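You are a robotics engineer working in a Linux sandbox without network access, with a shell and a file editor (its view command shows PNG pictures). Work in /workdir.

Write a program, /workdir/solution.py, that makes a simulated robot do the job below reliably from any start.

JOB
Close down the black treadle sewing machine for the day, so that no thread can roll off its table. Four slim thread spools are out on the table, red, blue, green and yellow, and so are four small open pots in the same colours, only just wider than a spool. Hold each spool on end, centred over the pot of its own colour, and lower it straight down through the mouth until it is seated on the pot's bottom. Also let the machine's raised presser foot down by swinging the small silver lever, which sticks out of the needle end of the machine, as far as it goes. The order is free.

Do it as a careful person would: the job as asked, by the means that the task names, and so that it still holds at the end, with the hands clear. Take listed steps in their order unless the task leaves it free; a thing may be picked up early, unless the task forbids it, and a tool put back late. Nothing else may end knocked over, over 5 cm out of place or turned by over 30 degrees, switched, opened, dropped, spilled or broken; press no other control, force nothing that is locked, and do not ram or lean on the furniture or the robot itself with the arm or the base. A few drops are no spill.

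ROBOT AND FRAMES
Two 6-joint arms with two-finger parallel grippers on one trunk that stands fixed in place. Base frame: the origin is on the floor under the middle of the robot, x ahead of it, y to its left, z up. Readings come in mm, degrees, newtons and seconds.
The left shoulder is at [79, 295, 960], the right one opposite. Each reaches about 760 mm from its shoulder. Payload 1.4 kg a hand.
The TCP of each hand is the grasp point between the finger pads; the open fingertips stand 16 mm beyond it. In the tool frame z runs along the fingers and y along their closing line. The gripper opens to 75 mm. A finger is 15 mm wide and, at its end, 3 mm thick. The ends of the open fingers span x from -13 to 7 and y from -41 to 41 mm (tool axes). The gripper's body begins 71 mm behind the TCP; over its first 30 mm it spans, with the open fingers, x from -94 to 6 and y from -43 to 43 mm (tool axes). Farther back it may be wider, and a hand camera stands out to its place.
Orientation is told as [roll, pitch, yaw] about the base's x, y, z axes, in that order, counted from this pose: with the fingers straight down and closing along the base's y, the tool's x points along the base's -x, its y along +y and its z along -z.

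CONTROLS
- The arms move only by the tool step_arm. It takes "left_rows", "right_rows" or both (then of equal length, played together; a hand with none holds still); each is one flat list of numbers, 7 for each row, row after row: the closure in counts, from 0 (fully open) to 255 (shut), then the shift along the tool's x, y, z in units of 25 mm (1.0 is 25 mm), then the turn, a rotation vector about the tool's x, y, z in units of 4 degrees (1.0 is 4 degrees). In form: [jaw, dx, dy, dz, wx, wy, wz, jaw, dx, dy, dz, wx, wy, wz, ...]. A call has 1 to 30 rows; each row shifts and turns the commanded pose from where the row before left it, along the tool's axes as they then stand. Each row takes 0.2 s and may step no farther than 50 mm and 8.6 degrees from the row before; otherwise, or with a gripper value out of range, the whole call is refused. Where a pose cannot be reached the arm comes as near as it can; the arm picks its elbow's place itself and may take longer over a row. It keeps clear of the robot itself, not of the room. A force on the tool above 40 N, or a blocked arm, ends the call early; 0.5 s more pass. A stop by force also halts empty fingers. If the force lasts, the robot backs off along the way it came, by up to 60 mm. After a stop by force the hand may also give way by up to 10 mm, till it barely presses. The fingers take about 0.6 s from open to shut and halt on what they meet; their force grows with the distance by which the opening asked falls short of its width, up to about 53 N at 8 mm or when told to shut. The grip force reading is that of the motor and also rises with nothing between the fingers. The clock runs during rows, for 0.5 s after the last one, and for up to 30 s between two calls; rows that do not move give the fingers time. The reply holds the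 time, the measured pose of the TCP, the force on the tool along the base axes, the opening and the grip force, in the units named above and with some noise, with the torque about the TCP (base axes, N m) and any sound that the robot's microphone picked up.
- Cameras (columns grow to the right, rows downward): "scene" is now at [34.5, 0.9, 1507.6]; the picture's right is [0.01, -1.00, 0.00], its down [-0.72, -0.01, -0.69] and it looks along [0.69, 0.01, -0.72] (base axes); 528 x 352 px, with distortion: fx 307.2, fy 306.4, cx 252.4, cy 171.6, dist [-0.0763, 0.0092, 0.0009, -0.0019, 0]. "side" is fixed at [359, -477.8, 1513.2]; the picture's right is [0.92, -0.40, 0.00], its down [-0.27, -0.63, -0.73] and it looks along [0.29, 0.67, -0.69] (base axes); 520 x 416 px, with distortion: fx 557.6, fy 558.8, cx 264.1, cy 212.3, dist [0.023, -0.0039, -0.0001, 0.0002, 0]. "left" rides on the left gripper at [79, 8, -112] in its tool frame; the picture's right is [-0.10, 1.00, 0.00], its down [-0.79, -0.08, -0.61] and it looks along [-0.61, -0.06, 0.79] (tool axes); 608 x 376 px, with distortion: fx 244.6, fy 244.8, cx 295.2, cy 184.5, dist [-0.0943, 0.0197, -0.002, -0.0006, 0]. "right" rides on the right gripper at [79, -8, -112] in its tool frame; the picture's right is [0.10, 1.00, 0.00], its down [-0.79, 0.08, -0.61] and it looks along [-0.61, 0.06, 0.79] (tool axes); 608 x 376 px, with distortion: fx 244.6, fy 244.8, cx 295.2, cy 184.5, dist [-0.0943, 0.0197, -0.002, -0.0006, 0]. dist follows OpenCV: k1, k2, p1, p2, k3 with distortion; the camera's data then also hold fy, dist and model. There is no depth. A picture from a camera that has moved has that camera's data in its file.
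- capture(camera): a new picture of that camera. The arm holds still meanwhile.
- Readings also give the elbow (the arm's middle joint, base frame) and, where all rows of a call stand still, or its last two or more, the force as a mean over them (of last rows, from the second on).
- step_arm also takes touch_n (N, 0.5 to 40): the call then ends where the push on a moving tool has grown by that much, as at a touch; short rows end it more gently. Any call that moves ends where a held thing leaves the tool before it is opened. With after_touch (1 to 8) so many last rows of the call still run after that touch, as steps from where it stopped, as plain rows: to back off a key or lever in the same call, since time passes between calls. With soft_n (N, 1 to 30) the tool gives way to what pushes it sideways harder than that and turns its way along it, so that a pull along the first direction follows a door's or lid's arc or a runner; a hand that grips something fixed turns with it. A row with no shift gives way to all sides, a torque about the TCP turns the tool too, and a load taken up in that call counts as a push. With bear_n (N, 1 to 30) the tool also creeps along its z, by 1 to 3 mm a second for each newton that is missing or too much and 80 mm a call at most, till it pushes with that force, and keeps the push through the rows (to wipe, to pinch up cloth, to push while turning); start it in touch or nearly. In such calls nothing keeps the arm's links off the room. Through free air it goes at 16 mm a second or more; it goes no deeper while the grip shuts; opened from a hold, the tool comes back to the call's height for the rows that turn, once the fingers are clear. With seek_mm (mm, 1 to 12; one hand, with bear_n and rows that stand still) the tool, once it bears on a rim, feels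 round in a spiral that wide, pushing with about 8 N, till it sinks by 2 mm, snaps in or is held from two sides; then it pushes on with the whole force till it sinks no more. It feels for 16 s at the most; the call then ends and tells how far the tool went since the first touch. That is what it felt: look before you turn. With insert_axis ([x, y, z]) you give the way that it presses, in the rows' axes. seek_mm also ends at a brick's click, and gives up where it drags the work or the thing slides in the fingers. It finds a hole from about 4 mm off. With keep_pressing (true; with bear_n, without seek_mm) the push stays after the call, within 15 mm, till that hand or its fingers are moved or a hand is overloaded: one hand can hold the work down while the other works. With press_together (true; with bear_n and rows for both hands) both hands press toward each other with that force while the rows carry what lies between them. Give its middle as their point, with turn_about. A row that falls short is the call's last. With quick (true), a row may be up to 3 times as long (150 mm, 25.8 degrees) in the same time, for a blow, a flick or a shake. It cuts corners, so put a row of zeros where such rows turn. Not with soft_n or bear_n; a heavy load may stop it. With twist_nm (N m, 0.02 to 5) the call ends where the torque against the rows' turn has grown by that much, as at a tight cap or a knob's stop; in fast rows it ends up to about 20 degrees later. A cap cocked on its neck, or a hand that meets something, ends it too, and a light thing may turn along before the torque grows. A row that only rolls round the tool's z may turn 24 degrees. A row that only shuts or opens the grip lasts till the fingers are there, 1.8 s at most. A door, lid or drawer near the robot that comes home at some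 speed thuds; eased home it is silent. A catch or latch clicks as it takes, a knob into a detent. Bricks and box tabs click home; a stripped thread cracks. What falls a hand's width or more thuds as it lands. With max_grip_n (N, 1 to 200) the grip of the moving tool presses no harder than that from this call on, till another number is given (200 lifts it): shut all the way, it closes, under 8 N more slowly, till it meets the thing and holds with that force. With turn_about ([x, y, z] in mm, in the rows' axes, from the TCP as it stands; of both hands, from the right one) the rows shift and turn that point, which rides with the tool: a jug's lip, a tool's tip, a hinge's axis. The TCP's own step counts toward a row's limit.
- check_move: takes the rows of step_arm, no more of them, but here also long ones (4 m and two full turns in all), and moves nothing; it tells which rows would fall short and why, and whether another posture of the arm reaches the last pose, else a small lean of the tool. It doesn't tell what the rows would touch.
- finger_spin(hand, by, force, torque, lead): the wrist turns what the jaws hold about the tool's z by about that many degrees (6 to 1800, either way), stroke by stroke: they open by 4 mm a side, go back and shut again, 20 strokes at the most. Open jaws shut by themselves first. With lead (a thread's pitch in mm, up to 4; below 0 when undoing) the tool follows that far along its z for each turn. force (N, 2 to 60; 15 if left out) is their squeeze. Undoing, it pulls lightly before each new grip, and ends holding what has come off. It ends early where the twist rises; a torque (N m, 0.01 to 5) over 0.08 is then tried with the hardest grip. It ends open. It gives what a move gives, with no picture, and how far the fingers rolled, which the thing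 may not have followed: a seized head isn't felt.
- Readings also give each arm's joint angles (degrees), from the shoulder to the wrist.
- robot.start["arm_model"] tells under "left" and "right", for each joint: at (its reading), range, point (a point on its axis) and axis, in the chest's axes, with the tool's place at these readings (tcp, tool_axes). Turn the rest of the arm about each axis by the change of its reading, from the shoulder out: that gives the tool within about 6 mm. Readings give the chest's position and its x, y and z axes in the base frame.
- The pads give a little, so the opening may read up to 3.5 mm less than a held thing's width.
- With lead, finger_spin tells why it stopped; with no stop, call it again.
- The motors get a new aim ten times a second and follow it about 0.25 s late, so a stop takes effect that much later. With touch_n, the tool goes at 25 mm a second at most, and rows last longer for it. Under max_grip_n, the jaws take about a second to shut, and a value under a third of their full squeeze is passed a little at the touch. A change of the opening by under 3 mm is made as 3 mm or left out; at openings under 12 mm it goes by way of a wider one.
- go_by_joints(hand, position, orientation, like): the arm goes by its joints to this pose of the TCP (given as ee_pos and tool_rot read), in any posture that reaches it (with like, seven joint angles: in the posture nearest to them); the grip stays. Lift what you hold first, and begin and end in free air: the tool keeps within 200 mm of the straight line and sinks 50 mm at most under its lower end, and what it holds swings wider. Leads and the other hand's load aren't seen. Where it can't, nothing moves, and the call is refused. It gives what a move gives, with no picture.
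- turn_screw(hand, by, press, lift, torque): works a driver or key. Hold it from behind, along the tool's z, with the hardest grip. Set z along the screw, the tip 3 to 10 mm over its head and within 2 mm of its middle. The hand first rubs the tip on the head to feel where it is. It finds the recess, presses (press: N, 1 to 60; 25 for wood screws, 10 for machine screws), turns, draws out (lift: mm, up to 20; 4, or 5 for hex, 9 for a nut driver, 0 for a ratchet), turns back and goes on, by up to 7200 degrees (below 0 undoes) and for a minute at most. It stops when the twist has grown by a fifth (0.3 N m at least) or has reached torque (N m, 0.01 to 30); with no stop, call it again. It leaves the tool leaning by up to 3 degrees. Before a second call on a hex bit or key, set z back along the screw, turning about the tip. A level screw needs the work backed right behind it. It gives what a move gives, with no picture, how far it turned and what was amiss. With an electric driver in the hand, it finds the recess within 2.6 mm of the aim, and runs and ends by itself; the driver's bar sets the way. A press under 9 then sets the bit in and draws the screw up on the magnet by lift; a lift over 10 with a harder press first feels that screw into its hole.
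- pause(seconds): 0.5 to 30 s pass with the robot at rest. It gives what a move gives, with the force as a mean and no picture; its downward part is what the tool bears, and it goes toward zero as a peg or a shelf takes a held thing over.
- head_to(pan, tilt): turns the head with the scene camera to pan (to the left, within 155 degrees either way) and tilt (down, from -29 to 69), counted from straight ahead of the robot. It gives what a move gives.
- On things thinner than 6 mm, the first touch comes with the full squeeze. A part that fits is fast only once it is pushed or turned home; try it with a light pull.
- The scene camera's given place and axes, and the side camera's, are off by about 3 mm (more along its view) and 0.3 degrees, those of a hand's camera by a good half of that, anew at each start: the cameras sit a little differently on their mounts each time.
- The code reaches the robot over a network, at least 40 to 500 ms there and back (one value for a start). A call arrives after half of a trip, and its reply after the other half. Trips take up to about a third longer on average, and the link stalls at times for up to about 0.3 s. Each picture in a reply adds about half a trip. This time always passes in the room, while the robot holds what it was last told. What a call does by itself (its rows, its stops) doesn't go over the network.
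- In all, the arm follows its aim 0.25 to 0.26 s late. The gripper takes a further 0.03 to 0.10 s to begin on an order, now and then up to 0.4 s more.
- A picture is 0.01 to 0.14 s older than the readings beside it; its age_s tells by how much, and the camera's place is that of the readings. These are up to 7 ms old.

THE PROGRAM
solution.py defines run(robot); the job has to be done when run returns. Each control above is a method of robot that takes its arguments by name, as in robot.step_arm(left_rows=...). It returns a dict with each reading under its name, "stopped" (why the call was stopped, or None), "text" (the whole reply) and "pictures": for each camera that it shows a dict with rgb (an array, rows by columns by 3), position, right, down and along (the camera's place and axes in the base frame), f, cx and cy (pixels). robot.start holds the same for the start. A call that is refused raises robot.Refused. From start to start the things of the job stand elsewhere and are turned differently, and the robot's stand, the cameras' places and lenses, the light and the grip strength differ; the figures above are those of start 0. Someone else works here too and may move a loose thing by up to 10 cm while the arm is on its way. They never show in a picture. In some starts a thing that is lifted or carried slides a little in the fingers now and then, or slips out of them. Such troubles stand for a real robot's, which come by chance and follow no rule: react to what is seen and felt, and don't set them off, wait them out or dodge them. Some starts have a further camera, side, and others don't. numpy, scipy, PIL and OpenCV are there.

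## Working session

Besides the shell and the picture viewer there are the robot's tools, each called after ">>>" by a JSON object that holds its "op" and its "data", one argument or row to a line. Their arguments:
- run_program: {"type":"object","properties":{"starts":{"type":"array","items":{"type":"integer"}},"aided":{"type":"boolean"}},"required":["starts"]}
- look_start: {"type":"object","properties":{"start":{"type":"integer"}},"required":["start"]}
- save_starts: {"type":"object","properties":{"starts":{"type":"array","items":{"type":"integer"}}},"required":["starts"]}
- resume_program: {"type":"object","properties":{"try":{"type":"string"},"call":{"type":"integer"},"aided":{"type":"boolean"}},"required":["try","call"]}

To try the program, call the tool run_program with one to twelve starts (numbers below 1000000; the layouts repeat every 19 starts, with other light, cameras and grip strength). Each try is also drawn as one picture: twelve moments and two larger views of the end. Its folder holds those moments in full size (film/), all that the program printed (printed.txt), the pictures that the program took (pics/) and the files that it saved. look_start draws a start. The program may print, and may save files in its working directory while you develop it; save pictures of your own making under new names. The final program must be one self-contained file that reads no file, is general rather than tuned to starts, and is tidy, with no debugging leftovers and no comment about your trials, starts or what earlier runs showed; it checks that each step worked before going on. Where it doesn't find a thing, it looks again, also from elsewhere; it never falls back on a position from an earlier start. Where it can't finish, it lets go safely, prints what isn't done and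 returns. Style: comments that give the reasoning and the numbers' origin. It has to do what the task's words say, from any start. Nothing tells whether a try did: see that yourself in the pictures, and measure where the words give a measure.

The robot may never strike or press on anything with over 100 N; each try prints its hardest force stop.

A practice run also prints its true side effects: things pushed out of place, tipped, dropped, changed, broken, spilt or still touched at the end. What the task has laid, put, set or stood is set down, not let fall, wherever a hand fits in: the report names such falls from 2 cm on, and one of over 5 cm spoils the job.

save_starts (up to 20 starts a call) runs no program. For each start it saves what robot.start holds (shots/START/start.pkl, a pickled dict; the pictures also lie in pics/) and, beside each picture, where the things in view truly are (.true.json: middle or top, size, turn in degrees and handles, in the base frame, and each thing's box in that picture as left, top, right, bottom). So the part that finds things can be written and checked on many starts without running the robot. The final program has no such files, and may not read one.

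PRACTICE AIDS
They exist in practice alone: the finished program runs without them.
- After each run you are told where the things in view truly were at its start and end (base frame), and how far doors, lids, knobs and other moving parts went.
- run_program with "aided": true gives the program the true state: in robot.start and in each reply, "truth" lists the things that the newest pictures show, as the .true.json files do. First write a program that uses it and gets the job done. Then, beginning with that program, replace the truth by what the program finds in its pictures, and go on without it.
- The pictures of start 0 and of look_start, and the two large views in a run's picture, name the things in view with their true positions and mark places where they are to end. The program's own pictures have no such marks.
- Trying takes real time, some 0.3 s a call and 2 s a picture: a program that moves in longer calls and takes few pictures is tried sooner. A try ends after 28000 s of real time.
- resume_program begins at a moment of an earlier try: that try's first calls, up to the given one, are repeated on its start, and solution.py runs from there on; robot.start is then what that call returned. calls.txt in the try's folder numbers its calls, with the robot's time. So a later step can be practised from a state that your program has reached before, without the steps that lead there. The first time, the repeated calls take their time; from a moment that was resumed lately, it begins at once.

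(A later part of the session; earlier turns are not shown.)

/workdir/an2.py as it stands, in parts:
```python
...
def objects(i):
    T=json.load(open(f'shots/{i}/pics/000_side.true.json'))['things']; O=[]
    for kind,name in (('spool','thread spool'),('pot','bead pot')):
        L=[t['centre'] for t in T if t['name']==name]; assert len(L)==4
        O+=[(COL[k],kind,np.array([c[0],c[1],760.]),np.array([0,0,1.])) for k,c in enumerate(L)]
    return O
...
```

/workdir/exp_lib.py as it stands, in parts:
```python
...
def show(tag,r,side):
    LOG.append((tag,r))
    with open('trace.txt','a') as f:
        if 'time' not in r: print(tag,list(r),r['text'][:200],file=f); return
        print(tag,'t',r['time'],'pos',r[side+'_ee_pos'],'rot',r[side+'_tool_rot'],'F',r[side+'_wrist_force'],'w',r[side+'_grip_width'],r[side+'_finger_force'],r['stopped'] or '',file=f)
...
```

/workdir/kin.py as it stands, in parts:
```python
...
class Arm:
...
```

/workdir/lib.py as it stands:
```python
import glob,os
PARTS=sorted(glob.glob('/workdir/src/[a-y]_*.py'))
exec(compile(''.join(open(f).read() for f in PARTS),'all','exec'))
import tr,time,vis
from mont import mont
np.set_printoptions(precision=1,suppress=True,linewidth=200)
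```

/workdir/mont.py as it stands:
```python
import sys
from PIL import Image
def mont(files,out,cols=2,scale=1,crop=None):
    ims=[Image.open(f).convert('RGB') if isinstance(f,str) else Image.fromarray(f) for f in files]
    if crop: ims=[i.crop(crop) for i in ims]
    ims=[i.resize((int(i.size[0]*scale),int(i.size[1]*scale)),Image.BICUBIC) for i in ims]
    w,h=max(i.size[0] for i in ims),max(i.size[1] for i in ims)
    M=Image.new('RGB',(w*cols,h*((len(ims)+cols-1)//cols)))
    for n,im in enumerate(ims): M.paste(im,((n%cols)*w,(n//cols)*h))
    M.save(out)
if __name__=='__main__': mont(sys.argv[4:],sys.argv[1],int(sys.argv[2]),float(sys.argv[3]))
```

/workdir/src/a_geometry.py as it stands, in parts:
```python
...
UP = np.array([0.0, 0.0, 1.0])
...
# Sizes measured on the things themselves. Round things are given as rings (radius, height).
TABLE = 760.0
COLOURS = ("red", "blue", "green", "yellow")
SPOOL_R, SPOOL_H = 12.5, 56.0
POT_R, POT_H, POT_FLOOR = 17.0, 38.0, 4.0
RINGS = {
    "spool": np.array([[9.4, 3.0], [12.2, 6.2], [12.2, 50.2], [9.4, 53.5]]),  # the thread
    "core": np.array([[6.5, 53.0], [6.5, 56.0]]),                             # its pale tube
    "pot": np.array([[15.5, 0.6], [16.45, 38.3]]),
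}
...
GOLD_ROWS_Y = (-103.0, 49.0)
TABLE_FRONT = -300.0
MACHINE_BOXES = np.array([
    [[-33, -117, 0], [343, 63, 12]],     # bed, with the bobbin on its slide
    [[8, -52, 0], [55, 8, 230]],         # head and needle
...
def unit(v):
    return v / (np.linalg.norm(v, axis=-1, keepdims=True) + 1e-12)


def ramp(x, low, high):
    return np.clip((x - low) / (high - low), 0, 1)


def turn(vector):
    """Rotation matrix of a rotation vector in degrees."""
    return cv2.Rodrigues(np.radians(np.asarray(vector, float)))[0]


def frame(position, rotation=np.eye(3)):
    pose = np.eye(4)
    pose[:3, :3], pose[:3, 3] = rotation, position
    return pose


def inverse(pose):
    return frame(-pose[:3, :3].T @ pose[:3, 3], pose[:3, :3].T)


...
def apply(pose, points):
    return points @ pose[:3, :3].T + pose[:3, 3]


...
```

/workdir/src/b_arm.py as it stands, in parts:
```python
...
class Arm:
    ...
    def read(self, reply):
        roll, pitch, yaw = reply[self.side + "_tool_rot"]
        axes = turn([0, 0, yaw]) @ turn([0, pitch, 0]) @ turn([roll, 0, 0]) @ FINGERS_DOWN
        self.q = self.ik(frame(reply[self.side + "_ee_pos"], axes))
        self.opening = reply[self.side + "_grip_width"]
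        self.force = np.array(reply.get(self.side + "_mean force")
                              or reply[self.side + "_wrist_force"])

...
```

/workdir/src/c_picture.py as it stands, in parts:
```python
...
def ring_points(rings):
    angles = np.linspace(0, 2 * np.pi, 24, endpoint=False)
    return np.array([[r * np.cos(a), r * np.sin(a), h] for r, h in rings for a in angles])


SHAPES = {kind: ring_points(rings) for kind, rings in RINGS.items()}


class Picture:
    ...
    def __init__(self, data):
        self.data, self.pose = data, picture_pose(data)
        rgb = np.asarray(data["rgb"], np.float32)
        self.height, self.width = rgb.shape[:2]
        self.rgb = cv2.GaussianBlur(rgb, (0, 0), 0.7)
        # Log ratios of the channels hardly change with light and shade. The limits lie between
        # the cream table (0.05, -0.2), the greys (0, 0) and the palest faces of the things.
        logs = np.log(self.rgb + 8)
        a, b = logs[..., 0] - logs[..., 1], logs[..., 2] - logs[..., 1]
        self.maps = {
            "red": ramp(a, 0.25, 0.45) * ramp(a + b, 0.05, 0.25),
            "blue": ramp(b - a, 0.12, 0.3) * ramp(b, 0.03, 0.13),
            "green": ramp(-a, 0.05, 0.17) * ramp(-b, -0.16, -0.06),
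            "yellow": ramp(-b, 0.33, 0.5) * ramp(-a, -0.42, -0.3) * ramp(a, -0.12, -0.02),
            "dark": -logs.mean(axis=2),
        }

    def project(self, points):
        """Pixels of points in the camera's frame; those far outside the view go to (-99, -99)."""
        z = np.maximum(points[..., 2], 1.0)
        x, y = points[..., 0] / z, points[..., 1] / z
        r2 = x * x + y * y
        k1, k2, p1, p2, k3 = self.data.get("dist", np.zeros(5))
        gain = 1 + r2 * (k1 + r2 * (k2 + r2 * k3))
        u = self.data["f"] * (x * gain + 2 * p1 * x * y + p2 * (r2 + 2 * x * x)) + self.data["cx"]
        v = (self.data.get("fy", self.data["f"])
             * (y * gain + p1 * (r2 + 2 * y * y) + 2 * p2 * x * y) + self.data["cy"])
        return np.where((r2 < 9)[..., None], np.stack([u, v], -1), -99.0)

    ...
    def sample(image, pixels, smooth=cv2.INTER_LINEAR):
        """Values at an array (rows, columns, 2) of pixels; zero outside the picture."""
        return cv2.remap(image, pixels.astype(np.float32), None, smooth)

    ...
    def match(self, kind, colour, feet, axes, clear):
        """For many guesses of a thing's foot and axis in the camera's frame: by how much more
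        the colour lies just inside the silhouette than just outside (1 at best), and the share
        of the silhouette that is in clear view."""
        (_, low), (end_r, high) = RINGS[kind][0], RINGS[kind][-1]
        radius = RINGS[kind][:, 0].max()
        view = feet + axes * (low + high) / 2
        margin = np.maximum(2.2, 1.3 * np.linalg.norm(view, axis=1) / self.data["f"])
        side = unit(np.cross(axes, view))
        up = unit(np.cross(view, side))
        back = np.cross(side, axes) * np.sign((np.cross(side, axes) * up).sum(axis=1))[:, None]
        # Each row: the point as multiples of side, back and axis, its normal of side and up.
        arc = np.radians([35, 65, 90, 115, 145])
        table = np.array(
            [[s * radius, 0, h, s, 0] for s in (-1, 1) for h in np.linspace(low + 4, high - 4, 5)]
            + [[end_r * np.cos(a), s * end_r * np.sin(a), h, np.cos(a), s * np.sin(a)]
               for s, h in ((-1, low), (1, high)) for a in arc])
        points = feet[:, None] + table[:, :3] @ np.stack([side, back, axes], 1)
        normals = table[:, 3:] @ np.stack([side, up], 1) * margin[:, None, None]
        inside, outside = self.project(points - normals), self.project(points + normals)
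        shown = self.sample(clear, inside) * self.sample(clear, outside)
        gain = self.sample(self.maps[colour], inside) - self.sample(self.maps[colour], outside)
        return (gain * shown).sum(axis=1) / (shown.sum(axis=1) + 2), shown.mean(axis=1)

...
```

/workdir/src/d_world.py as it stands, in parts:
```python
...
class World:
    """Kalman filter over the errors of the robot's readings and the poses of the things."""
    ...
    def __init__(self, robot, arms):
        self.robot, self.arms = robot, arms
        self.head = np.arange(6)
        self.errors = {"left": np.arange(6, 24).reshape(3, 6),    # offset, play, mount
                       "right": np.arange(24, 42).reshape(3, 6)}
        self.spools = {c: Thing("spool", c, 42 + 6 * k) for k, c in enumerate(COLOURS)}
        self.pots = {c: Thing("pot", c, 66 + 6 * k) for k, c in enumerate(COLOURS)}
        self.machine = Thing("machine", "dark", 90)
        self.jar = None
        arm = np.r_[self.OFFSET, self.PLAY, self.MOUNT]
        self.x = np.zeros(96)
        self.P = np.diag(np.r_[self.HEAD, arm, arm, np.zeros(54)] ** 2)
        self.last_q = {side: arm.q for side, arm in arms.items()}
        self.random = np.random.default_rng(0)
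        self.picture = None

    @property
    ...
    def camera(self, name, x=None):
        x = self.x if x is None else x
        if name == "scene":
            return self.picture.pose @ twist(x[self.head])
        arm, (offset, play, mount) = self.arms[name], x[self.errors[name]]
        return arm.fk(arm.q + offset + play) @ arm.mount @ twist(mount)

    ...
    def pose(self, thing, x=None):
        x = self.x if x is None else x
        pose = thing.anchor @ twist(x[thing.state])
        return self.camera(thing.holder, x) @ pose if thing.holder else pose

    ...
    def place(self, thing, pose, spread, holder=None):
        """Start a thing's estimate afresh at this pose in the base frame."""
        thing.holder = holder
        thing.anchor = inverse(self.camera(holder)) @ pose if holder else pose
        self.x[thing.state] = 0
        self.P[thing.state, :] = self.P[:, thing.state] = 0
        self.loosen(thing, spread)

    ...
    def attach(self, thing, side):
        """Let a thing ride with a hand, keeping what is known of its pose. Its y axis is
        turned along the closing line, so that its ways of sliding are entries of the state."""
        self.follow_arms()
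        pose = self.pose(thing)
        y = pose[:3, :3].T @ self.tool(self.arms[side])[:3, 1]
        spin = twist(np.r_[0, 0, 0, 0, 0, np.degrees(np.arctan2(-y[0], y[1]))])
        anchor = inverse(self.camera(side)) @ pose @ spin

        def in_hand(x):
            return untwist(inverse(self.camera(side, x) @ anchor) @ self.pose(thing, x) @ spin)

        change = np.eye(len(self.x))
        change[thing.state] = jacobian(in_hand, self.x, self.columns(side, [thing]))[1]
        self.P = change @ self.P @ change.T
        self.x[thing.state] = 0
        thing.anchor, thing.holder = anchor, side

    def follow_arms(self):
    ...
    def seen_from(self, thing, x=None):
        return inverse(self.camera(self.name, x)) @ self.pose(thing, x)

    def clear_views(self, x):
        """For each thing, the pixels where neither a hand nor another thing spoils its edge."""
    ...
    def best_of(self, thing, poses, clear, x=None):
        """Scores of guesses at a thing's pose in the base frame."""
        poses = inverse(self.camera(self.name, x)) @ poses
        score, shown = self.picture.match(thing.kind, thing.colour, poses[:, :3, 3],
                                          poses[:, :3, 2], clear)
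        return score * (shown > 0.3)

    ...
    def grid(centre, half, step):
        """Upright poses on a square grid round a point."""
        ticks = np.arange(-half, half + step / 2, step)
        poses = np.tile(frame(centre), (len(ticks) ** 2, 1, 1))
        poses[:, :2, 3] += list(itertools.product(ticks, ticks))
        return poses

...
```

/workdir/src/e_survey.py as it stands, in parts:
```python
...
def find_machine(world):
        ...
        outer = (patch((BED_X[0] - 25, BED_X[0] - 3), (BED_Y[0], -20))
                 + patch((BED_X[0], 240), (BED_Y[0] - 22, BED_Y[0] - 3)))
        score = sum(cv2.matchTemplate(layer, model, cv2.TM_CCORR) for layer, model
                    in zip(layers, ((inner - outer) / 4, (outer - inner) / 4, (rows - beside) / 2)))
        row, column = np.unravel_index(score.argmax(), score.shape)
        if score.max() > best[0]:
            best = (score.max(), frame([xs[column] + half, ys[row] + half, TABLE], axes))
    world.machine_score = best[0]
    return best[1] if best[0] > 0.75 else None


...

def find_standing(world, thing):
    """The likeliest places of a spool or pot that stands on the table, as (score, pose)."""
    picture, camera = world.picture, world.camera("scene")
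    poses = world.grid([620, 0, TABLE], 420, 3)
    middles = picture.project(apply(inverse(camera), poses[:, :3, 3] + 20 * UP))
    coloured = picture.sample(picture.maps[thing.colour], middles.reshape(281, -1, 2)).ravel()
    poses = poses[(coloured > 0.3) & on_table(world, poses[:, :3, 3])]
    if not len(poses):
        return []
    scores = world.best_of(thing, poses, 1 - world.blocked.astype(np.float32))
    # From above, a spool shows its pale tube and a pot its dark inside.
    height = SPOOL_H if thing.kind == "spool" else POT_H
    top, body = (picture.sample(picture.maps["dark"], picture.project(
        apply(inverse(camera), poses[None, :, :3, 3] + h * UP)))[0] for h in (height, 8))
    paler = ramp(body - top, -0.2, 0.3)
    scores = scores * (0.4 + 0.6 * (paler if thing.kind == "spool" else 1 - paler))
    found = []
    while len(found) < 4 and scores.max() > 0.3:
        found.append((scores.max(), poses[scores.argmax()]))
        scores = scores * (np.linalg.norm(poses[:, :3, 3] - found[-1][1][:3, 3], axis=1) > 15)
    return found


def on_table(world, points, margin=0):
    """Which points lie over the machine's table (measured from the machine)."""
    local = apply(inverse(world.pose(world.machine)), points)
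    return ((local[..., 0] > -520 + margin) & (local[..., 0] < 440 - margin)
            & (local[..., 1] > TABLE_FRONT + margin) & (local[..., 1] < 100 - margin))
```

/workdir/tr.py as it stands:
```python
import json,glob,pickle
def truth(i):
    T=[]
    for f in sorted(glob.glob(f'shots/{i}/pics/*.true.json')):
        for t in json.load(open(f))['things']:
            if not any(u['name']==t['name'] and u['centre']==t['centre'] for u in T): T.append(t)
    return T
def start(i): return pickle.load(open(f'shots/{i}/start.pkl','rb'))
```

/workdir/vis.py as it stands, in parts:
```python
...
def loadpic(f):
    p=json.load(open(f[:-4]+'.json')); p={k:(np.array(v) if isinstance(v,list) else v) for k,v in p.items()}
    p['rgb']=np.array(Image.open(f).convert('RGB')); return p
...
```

```bash
cd /workdir; python3 - <<'E'
import re
s=open('src/c_picture.py').read()
old=s[s.index("        # Log ratios of the channels"):s.index("    def project(self")]
new='''        self.logs = np.log(self.rgb + 8)
        # Log ratios of red and of blue to green hardly change with light and shade.
        self.hue = self.logs[..., [0, 2]] - self.logs[..., [1]]
        self.maps = {}

    def cast(self, points):
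        """The camera's colour cast, from points of the bare table; None if too few show."""
        pixels = self.project(points)[None]
        pale = self.sample(self.logs, pixels)[0].min(axis=1) > 4.3
        if pale.sum() >= 40:
            return np.median(self.sample(self.hue, pixels)[0][pale], axis=0) - TABLE_HUE
        return None

    def balance(self, cast):
        """The limits lie between the cream table, the greys and the things' palest faces."""
        a, b = np.moveaxis(self.hue - np.float32(cast), 2, 0)
        self.maps = {
            "red": ramp(a, 0.2, 0.4) * ramp(a + b, 0.02, 0.2),
            "blue": ramp(b - a, 0.08, 0.25) * ramp(b, 0.01, 0.1),
            "green": ramp(-a, 0.03, 0.14) * ramp(-b, -0.13, -0.04),
            "yellow": ramp(-b, 0.3, 0.46) * ramp(-a, -0.42, -0.3) * ramp(a, -0.12, -0.02),
            "dark": -self.logs.mean(axis=2),
        }

'''
s=s.replace(old,new)
old=s[s.index("        (_, low), (end_r, high)"):s.index("        points = feet[:, None] + table")]
new='''        table = PROBES[kind]
        view = feet + axes * table[:, 2].mean()
        margin = np.maximum(2.2, 1.3 * np.linalg.norm(view, axis=1) / self.data["f"])
        side = unit(np.cross(axes, view))
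        up = unit(np.cross(view, side))
        back = np.cross(side, axes) * np.sign((np.cross(side, axes) * up).sum(axis=1))[:, None]
'''
s=s.replace(old,new)
s=s.replace('''SHAPES = {kind: ring_points(rings) for kind, rings in RINGS.items()}
''','''def probes(radius, heights, arcs):
    """Points on the edge of a round thing's colour as a camera sees it. A row holds the point
    (to the side, to the back, along the axis) and the edge's normal (to the side, upward)."""
    return np.array([[s * radius, 0, h, s, 0] for s in (-1, 1) for h in heights]
                    + [[r * np.cos(a), back * r * np.sin(a), h, up * back * np.cos(a), up * np.sin(a)]
                       for r, h, back, up in arcs for a in np.radians([50, 77, 103, 130])])


SHAPES = {kind: ring_points(rings) for kind, rings in RINGS.items()}
# At its top a spool's colour ends before the pale tube, a pot's behind the mouth.
PROBES = {"spool": probes(12.2, (9, 17, 25, 33, 41), ((11, 5, -1, -1), (6.5, 53.5, -1, 1))),
          "pot": probes(16.2, (8, 15, 22, 29, 36), ((15.5, 2, -1, -1), (16.4, 38, 1, 1)))}
''')
open('src/c_picture.py','w').write(s)

s=open('src/a_geometry.py').read()
s=s.replace('''TABLE = 760.0
''','''TABLE = 760.0
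TABLE_HUE = np.array([0.05, -0.17])  # log of red and of blue to green, under a neutral camera
''')
s=s.replace('''TABLE_FRONT = -300.0
''','''TABLE_FRONT = -300.0
BARE_TABLE = np.array(list(itertools.product(range(-200, 250, 12), range(-280, -130, 12), [0.0])))
''')
open('src/a_geometry.py','w').write(s)

s=open('src/d_world.py').read()
s=s.replace('''        self.follow_arms()
        self.blocked =''','''        self.follow_arms()
        if self.machine.anchor is not None:
            cast = self.picture.cast(apply(self.seen_from(self.machine), BARE_TABLE))
            self.casts[name] = self.casts[name] if cast is None else cast
        self.picture.balance(self.casts[name])
        self.blocked =''')
s=s.replace('''        self.picture = None
''','''        self.casts = dict.fromkeys(("scene", *arms), (0, 0))
        self.picture = None
''')
open('src/d_world.py','w').write(s)

s=open('src/e_survey.py').read()
old=s[s.index("def find_standing"):s.index("def on_table")]
new='''def find_standing(world, thing):
    """Pose of a spool or pot that stands on the table in the newest picture, or None."""
    picture, view = world.picture, inverse(world.camera(world.name))

    def at(name, feet, height):
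        pixels = picture.project(apply(view, feet + height * UP))
        return np.concatenate([picture.sample(picture.maps[name], part[None])[0]
                               for part in np.array_split(pixels, 10)])

    poses = world.grid([620, 0, TABLE], 440, 2.5)
    poses = poses[on_table(world, poses[:, :3, 3])]
    poses = poses[at(thing.colour, poses[:, :3, 3], 22) > 0.3][:30000]
    if len(poses) < 10:
        return None
    scores = world.best_of(thing, poses, world.clear_views(world.x)[thing])
    # From above, a spool shows its pale tube and a pot its inside, no paler than its wall.
    feet = poses[:, :3, 3]
    top = at("dark", feet, SPOOL_H if thing.kind == "spool" else POT_H)
    paler = ramp(np.minimum(at("dark", feet, 8), at("dark", feet, 22)) - top, 0, 0.35)
    scores = scores * (0.3 + 0.7 * (paler if thing.kind == "spool" else 1 - paler))
    world.score = scores.max()
    return poses[scores.argmax()] if scores.max() > 0.4 else None


'''
s=s.replace(old,new).replace("best[0] > 0.75","best[0] > 0.82")
open('src/e_survey.py','w').write(s)
E
cat > t3.py <<'E'
from lib import *
import an2,sys
def test(i,pic=None):
    s=tr.start(i)
    class Rb:
        start=s
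        def capture(self,camera): return {'pictures':{'scene':pic or s['pictures']['scene']}}
    rb=Rb(); arms={k:Arm(rb,k) for k in('left','right')}; w=World(rb,arms); T=tr.truth(i)
    lv=[t for t in T if 'lever' in t['name']][0]
    M=frame(np.r_[lv['pivot'][:2],760],turn([0,0,np.degrees(np.arctan2(lv['axis'][1],lv['axis'][0]))]))
    w.place(w.machine,M,[5,5,0,0,0,2]); o=[]; w.capture('scene');t0=time.time()
    if pic: w.blocked*=0
    O={(c,k):f for c,k,f,_ in an2.objects(i)}
    for th in (*w.pots.values(),*w.spools.values()):
        w.score=0; f=find_standing(w,th); t=O[th.colour,th.kind]
        px=w.picture.project(apply(inverse(w.camera('scene')),t+25*UP)).round().astype(int)
        hid='h' if w.blocked[px[1],px[0]] else ' '
        o.append('%.2f(%3s)%s'%(w.score,'-' if f is None else int(np.linalg.norm(t-f[:3,3])),hid))
        if f is not None: w.place(th,f,4*w.STANDING)
    print('%2d'%i,*o,'%.1fs'%(time.time()-t0))
for i in (0,4): test(i,vis.loadpic(sorted(glob.glob(f'runs/004_start{i}/pics/*scene.png'))[1]))
for i in range(19): test(i)
E
python3 t3.py
```

```text
 0 0.83(  8)  0.45(451)  0.58(  9)  0.87( 11)  0.82(  7)  0.76( 61)  0.72( 11)  0.80( 11)  0.4s
 4 0.66(  1)  0.33(  -)  0.43( 10)  0.84(  1)  0.80(  3)  0.65( 87)  0.55(  3)  0.74(  3)  0.4s
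 0 0.86(  6)  0.55(512)  0.39(  -)  0.41(214)h 0.81(  7)  0.80( 61)  0.66( 11)  0.34(  -)h 0.3s
 1 0.70(  2)  0.39(  -)  0.53(  7)  0.37(  -)h 0.73(  2)  0.82( 54)  0.71(  4)  0.75(  5)  0.3s
 2 0.68( 11)  0.46(  7)  0.75( 13)  0.41(200)  0.77( 12)  0.53( 12)  0.82( 12)  0.80( 15)  0.3s
 3 0.73(  5)  0.43( 14)  0.54(  4)  0.65(  4)  0.83(  7)  0.36(  -)  0.54(  8)  0.43(236)  0.3s
 4 0.72(  3)  0.33(  -)  0.42(  4)  0.77(  1)  0.76(  3)  0.63( 87)  0.64(  8)  0.78(  4)  0.3s
 5 0.77(  3)  0.39(  -)  0.50(  7)  0.46(268)h 0.83(  2)  0.76( 63)  0.63(  1)  0.26(  -)  0.3s
 6 0.75(  6)  0.42(  5)  0.40( 19)  0.41(251)h 0.82(  8)  0.40(  -)  0.70( 12)  0.47(263)  0.3s
 7 0.69( 10)  0.38(  -)  0.52( 11)  0.39(  -)h 0.76(  7)  0.74( 56)  0.69(  6)  0.85( 10)  0.3s
 8 0.75(  4)  0.40(  0)  0.50( 10)  0.39(  -)  0.79(  4)  0.43(  8)  0.69(  9)  0.79(  5)  0.3s
 9 0.70(  4)  0.37(  -)  0.56(  4)  0.36(  -)  0.47(175)  0.71( 52)  0.72(  5)  0.47(256)h 0.4s
10 0.87(  6)  0.41( 12)  0.61(  8)  0.13(  -)h 0.88(  6)  0.46(  9)  0.69(  9)  0.25(  -)h 0.4s
11 0.64(  6)  0.35(  -)  0.43( 10)  0.70( 12)  0.73(  6)  0.76( 86)  0.59(  4)  0.42(243)  0.4s
12 0.87(  4)  0.37(  -)  0.72(  7)  0.11(  -)h 0.83(  5)  0.82(100)  0.00(  -)h 0.17(  -)h 0.4s
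13 0.78(  4)  0.39(  -)  0.55(  6)  0.87(  6)  0.83(  5)  0.80( 92)  0.61(  4)  0.82(  6)  0.4s
14 0.72(  6)  0.36(  -)  0.41(  7)  0.36(  -)h 0.80(  6)  0.78( 75)  0.35(  -)  0.74(  8)  0.4s
15 0.64(  4)  0.47( 12)  0.31(  -)  0.40(363)h 0.81(  5)  0.41(  4)  0.45(  5)  0.39(  -)h 0.4s
16 0.71( 11)  0.40(  -)  0.50( 10)  0.39(  -)  0.81( 11)  0.78( 93)  0.66( 10)  0.40(  -)  0.4s
17 0.75(  8)  0.40( 10)  0.58(  6)  0.48(210)h 0.86(  6)  0.37(  -)  0.72(  6)  0.35(  -)  0.4s
18 0.67(  5)  0.54( 14)  0.56( 14)  0.39(  -)h 0.75(  7)  0.37(  -)  0.16(  -)  0.46(220)h 0.4s
```

```bash
cd /workdir; cat > t4.py <<'E'
from lib import *
import an2
ims=[]
for i in (1,3,6,9,13,17):
    s=tr.start(i)
    class Rb:
        start=s
        def capture(self,camera): return {'pictures':s['pictures']}
    rb=Rb(); arms={k:Arm(rb,k) for k in('left','right')}; w=World(rb,arms); T=tr.truth(i)
    lv=[t for t in T if 'lever' in t['name']][0]
    M=frame(np.r_[lv['pivot'][:2],760],turn([0,0,np.degrees(np.arctan2(lv['axis'][1],lv['axis'][0]))]))
    w.place(w.machine,M,[5,5,0,0,0,2]); w.capture('scene'); p=w.picture
    m=p.maps; c=(np.clip(np.stack([m['red']+m['yellow'],m['green']+m['yellow'],m['blue']],-1),0,1)*255).astype(np.uint8)
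    O={(c_,k):f for c_,k,f,_ in an2.objects(i)}
    for key in (('blue','pot'),('blue','spool'),('green','pot'),('yellow','pot')):
        x,y=p.project(apply(inverse(p.pose),O[key]+22*UP)).round().astype(int)
        ims+=[np.asarray(p.data['rgb'])[y-14:y+14,x-12:x+12],c[y-14:y+14,x-12:x+12]]
mont(ims,'v/a.png',8,5)
E
python3 t4.py
```

```text
(no output)
```

View /workdir/v/a.png

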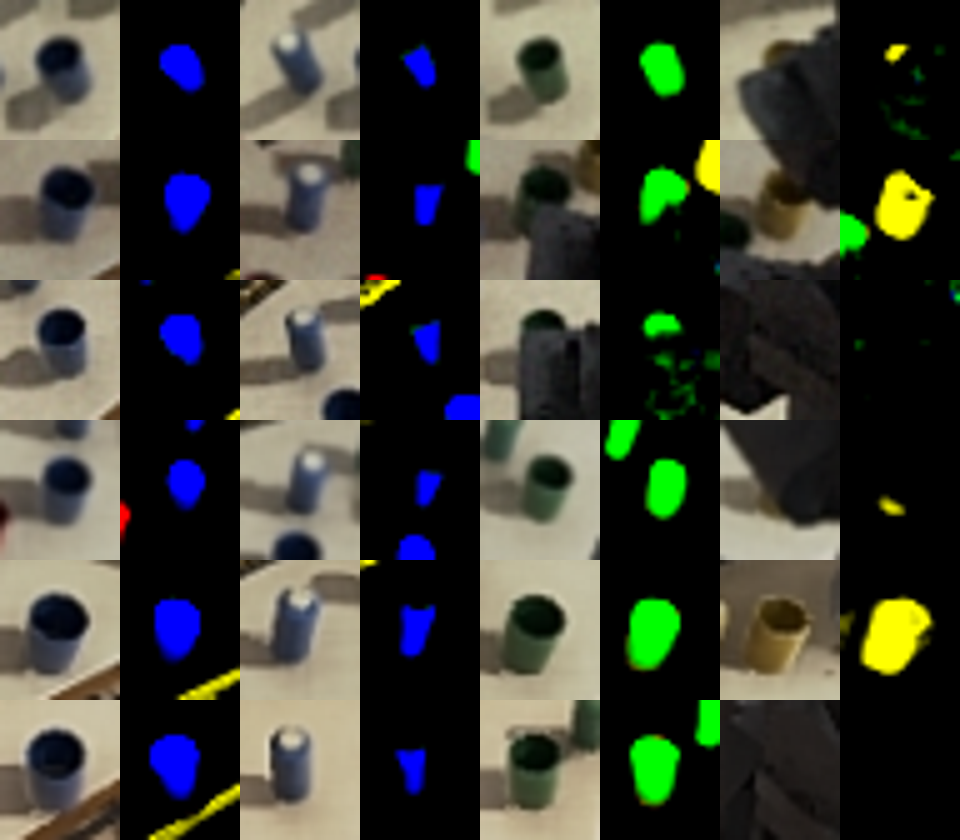

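```bash
cd /workdir; python3 - <<'E'
s=open('src/c_picture.py').read()
s=s.replace('''        margin = np.maximum(2.2, 1.3 * np.linalg.norm(view, axis=1) / self.data["f"])
''','''        pixel = np.linalg.norm(view, axis=1)[:, None, None] / self.data["f"]
''')
s=s.replace('''        normals = table[:, 3:] @ np.stack([side, up], 1) * margin[:, None, None]
        inside, outside = self.project(points - normals), self.project(points + normals)
''','''        normals = table[:, 3:] @ np.stack([side, up], 1)
        # Blur against the pale table eats into the colour, so the inner margin is the wider.
        inside = self.project(points - normals * np.maximum(2.4, 2.4 * pixel))
        outside = self.project(points + normals * np.maximum(2.0, 1.2 * pixel))
''')
open('src/c_picture.py','w').write(s)
s=open('src/e_survey.py').read()
s=s[:s.index("def on_table")]+'''def on_table(world, points):
    """Which points lie over the open table before and beside the machine."""
    x, y, _ = apply(inverse(world.pose(world.machine)), points).T
    free = (y < BED_Y[0] - 5) | ((x < BED_X[0] - 5) & (y < 20))
    if world.jar is not None:
        free &= np.linalg.norm((points - world.jar)[:, :2], axis=1) > JAR_R
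    return free & (x > -420) & (x < 420) & (y > TABLE_FRONT + 4)
'''
open('src/e_survey.py','w').write(s)
s=open('t3.py').read()
s=s.replace("    if pic: w.blocked*=0\n","    if pic: w.blocked*=0\n    w.jar=apply(M,np.array([317,-223,0.]))\n")
open('t3.py','w').write(s)
E
python3 t3.py
```

```text
 0 0.90(  6)  0.72( 10)  0.89( 11)  0.87( 11)  0.89(  7)  0.74(  8)  0.87(  9)  0.87( 11)  0.4s
 4 0.90(  1)  0.61(  3)  0.85(  2)  0.86(  3)  0.85(  3)  0.59(  3)  0.81(  3)  0.77(  3)  0.4s
 0 0.90(  6)  0.69( 10)  0.57( 13)  0.00(  -)h 0.89(  7)  0.67( 10)  0.86( 11)  0.00(  -)h 0.4s
 1 0.90(  2)  0.75(  4)  0.89(  2)  0.59( 67)h 0.83(  2)  0.76(  1)  0.83(  2)  0.11(  -)  0.4s
 2 0.90( 11)  0.76( 11)  0.90( 12)  0.45( 86)  0.86( 14)  0.80( 12)  0.86( 12)  0.26(  -)  0.4s
 3 0.90(  5)  0.76(  7)  0.67( 11)  0.70(  9)  0.89(  5)  0.69(  6)  0.78(  8)  0.00(  -)  0.4s
 4 0.90(  3)  0.61(  5)  0.87(  5)  0.80(  3)  0.84(  3)  0.63(  4)  0.83(  3)  0.80(  4)  0.4s
 5 0.90(  2)  0.69(  2)  0.86(  3)  0.16(  -)h 0.88(  2)  0.67(  1)  0.84(  1)  0.10(  -)  0.5s
 6 0.90(  6)  0.73( 10)  0.44( 82)  0.23(  -)h 0.86(  6)  0.71( 10)  0.43( 72)  0.08(  -)  0.4s
 7 0.90(  6)  0.78(  9)  0.87(  8)  0.71( 97)h 0.85(  7)  0.73(  8)  0.79( 11)  0.07(  -)  0.4s
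 8 0.90(  4)  0.73(  7)  0.86(  6)  0.38(  -)  0.87(  5)  0.82(  7)  0.86(  7)  0.85(  6)  0.4s
 9 0.90(  4)  0.65(  9)  0.90(  4)  0.31(  -)  0.49(175)  0.62(  3)  0.83(  5)  0.10(  -)h 0.4s
10 0.88(  3)  0.81( 10)  0.88(  9)  0.20(  -)h 0.88(  6)  0.77(  7)  0.84(  7)  0.27(  -)h 0.4s
11 0.90(  6)  0.70(  9)  0.83(  5)  0.80(  9)  0.85(  4)  0.76(  5)  0.82(  7)  0.08(  -)  0.4s
12 0.90(  4)  0.72(  6)  0.84(  7)  0.19(  -)h 0.87(  3)  0.80(  5)  0.00(  -)h 0.08(  -)h 0.4s
13 0.90(  4)  0.66(  4)  0.87(  4)  0.86(  6)  0.89(  5)  0.78(  3)  0.85(  4)  0.86(  6)  0.4s
14 0.90(  6)  0.65(  6)  0.75(  7)  0.46(107)h 0.86(  4)  0.48(  8)  0.63( 10)  0.03(  -)  0.4s
15 0.90(  4)  0.60(  6)  0.37(  -)  0.31(  -)h 0.86(  7)  0.56(  4)  0.77(  5)  0.15(  -)h 0.4s
16 0.90(  8)  0.66( 10)  0.85(  5)  0.04(  -)  0.88( 11)  0.75(  9)  0.87( 10)  0.02(  -)  0.4s
17 0.90(  8)  0.70(  7)  0.88(  5)  0.23(  -)h 0.88(  6)  0.61(  4)  0.84(  5)  0.07(  -)  0.4s
18 0.90(  8)  0.65(  9)  0.67( 13)  0.00(  -)h 0.82(  5)  0.72(  9)  0.23(  -)  0.00(  -)h 0.4s
```

```bash
cd /workdir; python3 - <<'E'
import tr
s=tr.start(0); print(s['arm_model']['left']['range'], s['arm_model']['right']['range'])
for i in range(19):
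    s=tr.start(i); print(i,s['head pan, tilt'],s['left_ee_pos'],s['right_ee_pos'],s['chest position'])
import json
print([ (t['name'],t.get('centre'),t.get('size')) for t in tr.truth(0)])
print([t for t in tr.truth(0) if 'lever' in t['name']])
E
cat e3.py | tail -30; df -h /workdir | tail -1
```

```text
[[-148.0, 173.0], [-88.0, 118.0], [0.0, 0.0], [2.0, 175.0], [-88.0, 88.0], [2.0, 178.0], [-118.0, 118.0]] [[-148.0, 173.0], [-88.0, 118.0], [0.0, 0.0], [2.0, 175.0], [-88.0, 88.0], [2.0, 178.0], [-118.0, 118.0]]
0 [0.7, 46.0] [329.6, 219.3, 1000.5] [265.2, -60.6, 1000.6] [0.2, -0.1, 959.9]
1 [-24.9, 50.9] [301.4, 139.6, 1000.8] [295.5, -153.2, 1023.6] [0.0, -0.0, 960.0]
2 [24.8, 50.0] [237.5, 489.7, 998.6] [257.6, -92.1, 1000.1] [-0.0, 0.1, 960.0]
3 [15.2, 42.5] [293.6, 159.1, 1000.4] [256.7, -93.2, 1000.1] [-0.1, 0.1, 960.0]
4 [-7.9, 44.3] [265.0, 460.9, 998.3] [298.5, -147.8, 1000.3] [-0.1, 0.0, 959.9]
5 [-7.3, 58.2] [318.1, 234.9, 999.8] [262.1, -78.5, 1000.4] [-0.0, -0.1, 960.0]
6 [-2.4, 52.2] [234.9, 487.2, 999.7] [266.6, -60.8, 1000.1] [-0.1, -0.0, 960.1]
7 [6.1, 59.8] [319.3, 229.2, 1002.1] [261.6, -79.3, 1027.0] [-0.1, 0.1, 960.1]
8 [-9.8, 61.9] [286.5, 169.8, 1000.3] [257.6, -88.7, 1001.2] [-0.0, 0.1, 959.9]
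9 [25.4, 45.9] [273.8, 190.6, 1028.2] [263.9, -65.8, 1000.7] [-0.0, -0.1, 959.9]
10 [-15.5, 48.3] [276.5, 441.3, 999.5] [276.2, -186.4, 1025.9] [-0.1, 0.0, 960.2]
11 [-2.6, 51.7] [255.5, 470.9, 999.5] [249.9, -112.8, 1026.7] [0.1, 0.0, 960.0]
12 [-10.2, 50.7] [275.3, 444.7, 997.4] [306.0, -130.6, 1000.5] [-0.1, -0.1, 960.0]
13 [16.0, 59.0] [257.3, 469.6, 998.6] [294.9, -150.7, 1020.5] [-0.1, -0.0, 960.1]
14 [3.0, 51.8] [314.9, 236.8, 999.5] [263.1, -75.8, 1000.8] [-0.0, -0.0, 960.1]
15 [-21.0, 60.9] [309.9, 123.6, 1000.9] [310.8, -122.8, 1000.7] [-0.1, -0.1, 959.9]
16 [3.0, 54.7] [233.7, 485.8, 999.2] [256.6, -90.0, 1000.6] [-0.1, -0.0, 960.1]
17 [11.6, 43.6] [234.1, 493.7, 1022.8] [267.6, -49.5, 1001.0] [0.0, -0.1, 960.1]
18 [10.3, 51.5] [301.5, 146.1, 1000.7] [261.7, -73.2, 1000.6] [0.1, 0.2, 960.1]
[('thread spool', [457.0, 155.0, 788.0], [25.0, 24.0, 56.0]), ('bead pot', [434.0, 107.0, 779.0], [34.0, 34.0, 38.0]), ('thread spool', [509.0, 122.0, 788.0], [25.0, 24.0, 56.0]), ('bead pot', [484.0, 57.0, 779.0], [34.0, 34.0, 38.0]), ('thread spool', [601.0, 78.0, 788.0], [25.0, 24.0, 56.0]), ('bead pot', [569.0, 5.0, 779.0], [34.0, 34.0, 38.0]), ('thread spool', [655.0, -121.0, 788.0], [25.0, 24.0, 56.0]), ('bead pot', [731.0, -64.0, 779.0], [34.0, 34.0, 38.0]), ('treadle machine foot lever', [687.0, 194.0, 847.0], None), ('red sash', [254.0, 347.0, 727.0], None), ('tied bundle', [436.0, 461.0, 798.0], [147.0, 272.0, 77.0]), ('treadle machine needle bar', [718.0, 173.0, 881.0], None), ('rag ball', [709.0, 328.0, 799.0], [105.0, 148.0, 78.0])]
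[{'name': 'treadle machine foot lever', 'centre': [687.0, 194.0, 847.0], 'handles': [[674.0, 185.0, 836.0]], 'moves': 'turns', 'axis': [0.71, -0.71, 0.0], 'pivot': [716.0, 218.0, 874.0], 'now': 50.0, 'shut_open': [0.0, 50.0], 'box': [290, 260, 301, 276]}]
def go(robot,side,p,R):
    try: r=robot.go_by_joints(hand=side,position=list(map(float,p)),orientation=list(map(float,R2rpy(R))))
    except robot.Refused as e: print('refused',side,p,e); return
    show('go',r,side); return r
def snap(robot,cam,tag):
    r=robot.step_arm(left_rows=[0]*7); show('at '+tag,r,'left'); r=robot.capture(camera=cam); show('pic '+tag,r,cam)
def run(robot):
    park={'left':([250,480,1050],toolR(20,30)),'right':([300,-330,1000],toolR(0,45))}
    for s in park: go(robot,s,*park[s])
    r=robot.head_to(pan=0,tilt=50); snap(robot,'scene','scene')
    for p,R in (([520,200,900],toolR(-10,55)),([590,200,900],toolR(0,50)),([560,120,900],toolR(15,55)),([590,270,900],toolR(-35,55)),([540,170,950],toolR(0,35))):
        go(robot,'left',p,R); snap(robot,'left','lever')
    go(robot,'left',*park['left'])
    for p,R in (([520,0,890],toolR(50,55)),([560,60,890],toolR(45,55))):
        go(robot,'right',p,R); snap(robot,'right','lever')
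    go(robot,'right',[330,-200,1050],toolR(0,0))
    go(robot,'left',[330,0,1100],toolR(-80,55)); snap(robot,'left','hand')
    go(robot,'right',[330,-200,1050],toolR(-70,0)); snap(robot,'left','hand')
    go(robot,'right',[330,-200,1050],toolR(80,0)); snap(robot,'left','hand')
    dump()
/dev/vda        252G  1.6G   80G   2% /
```

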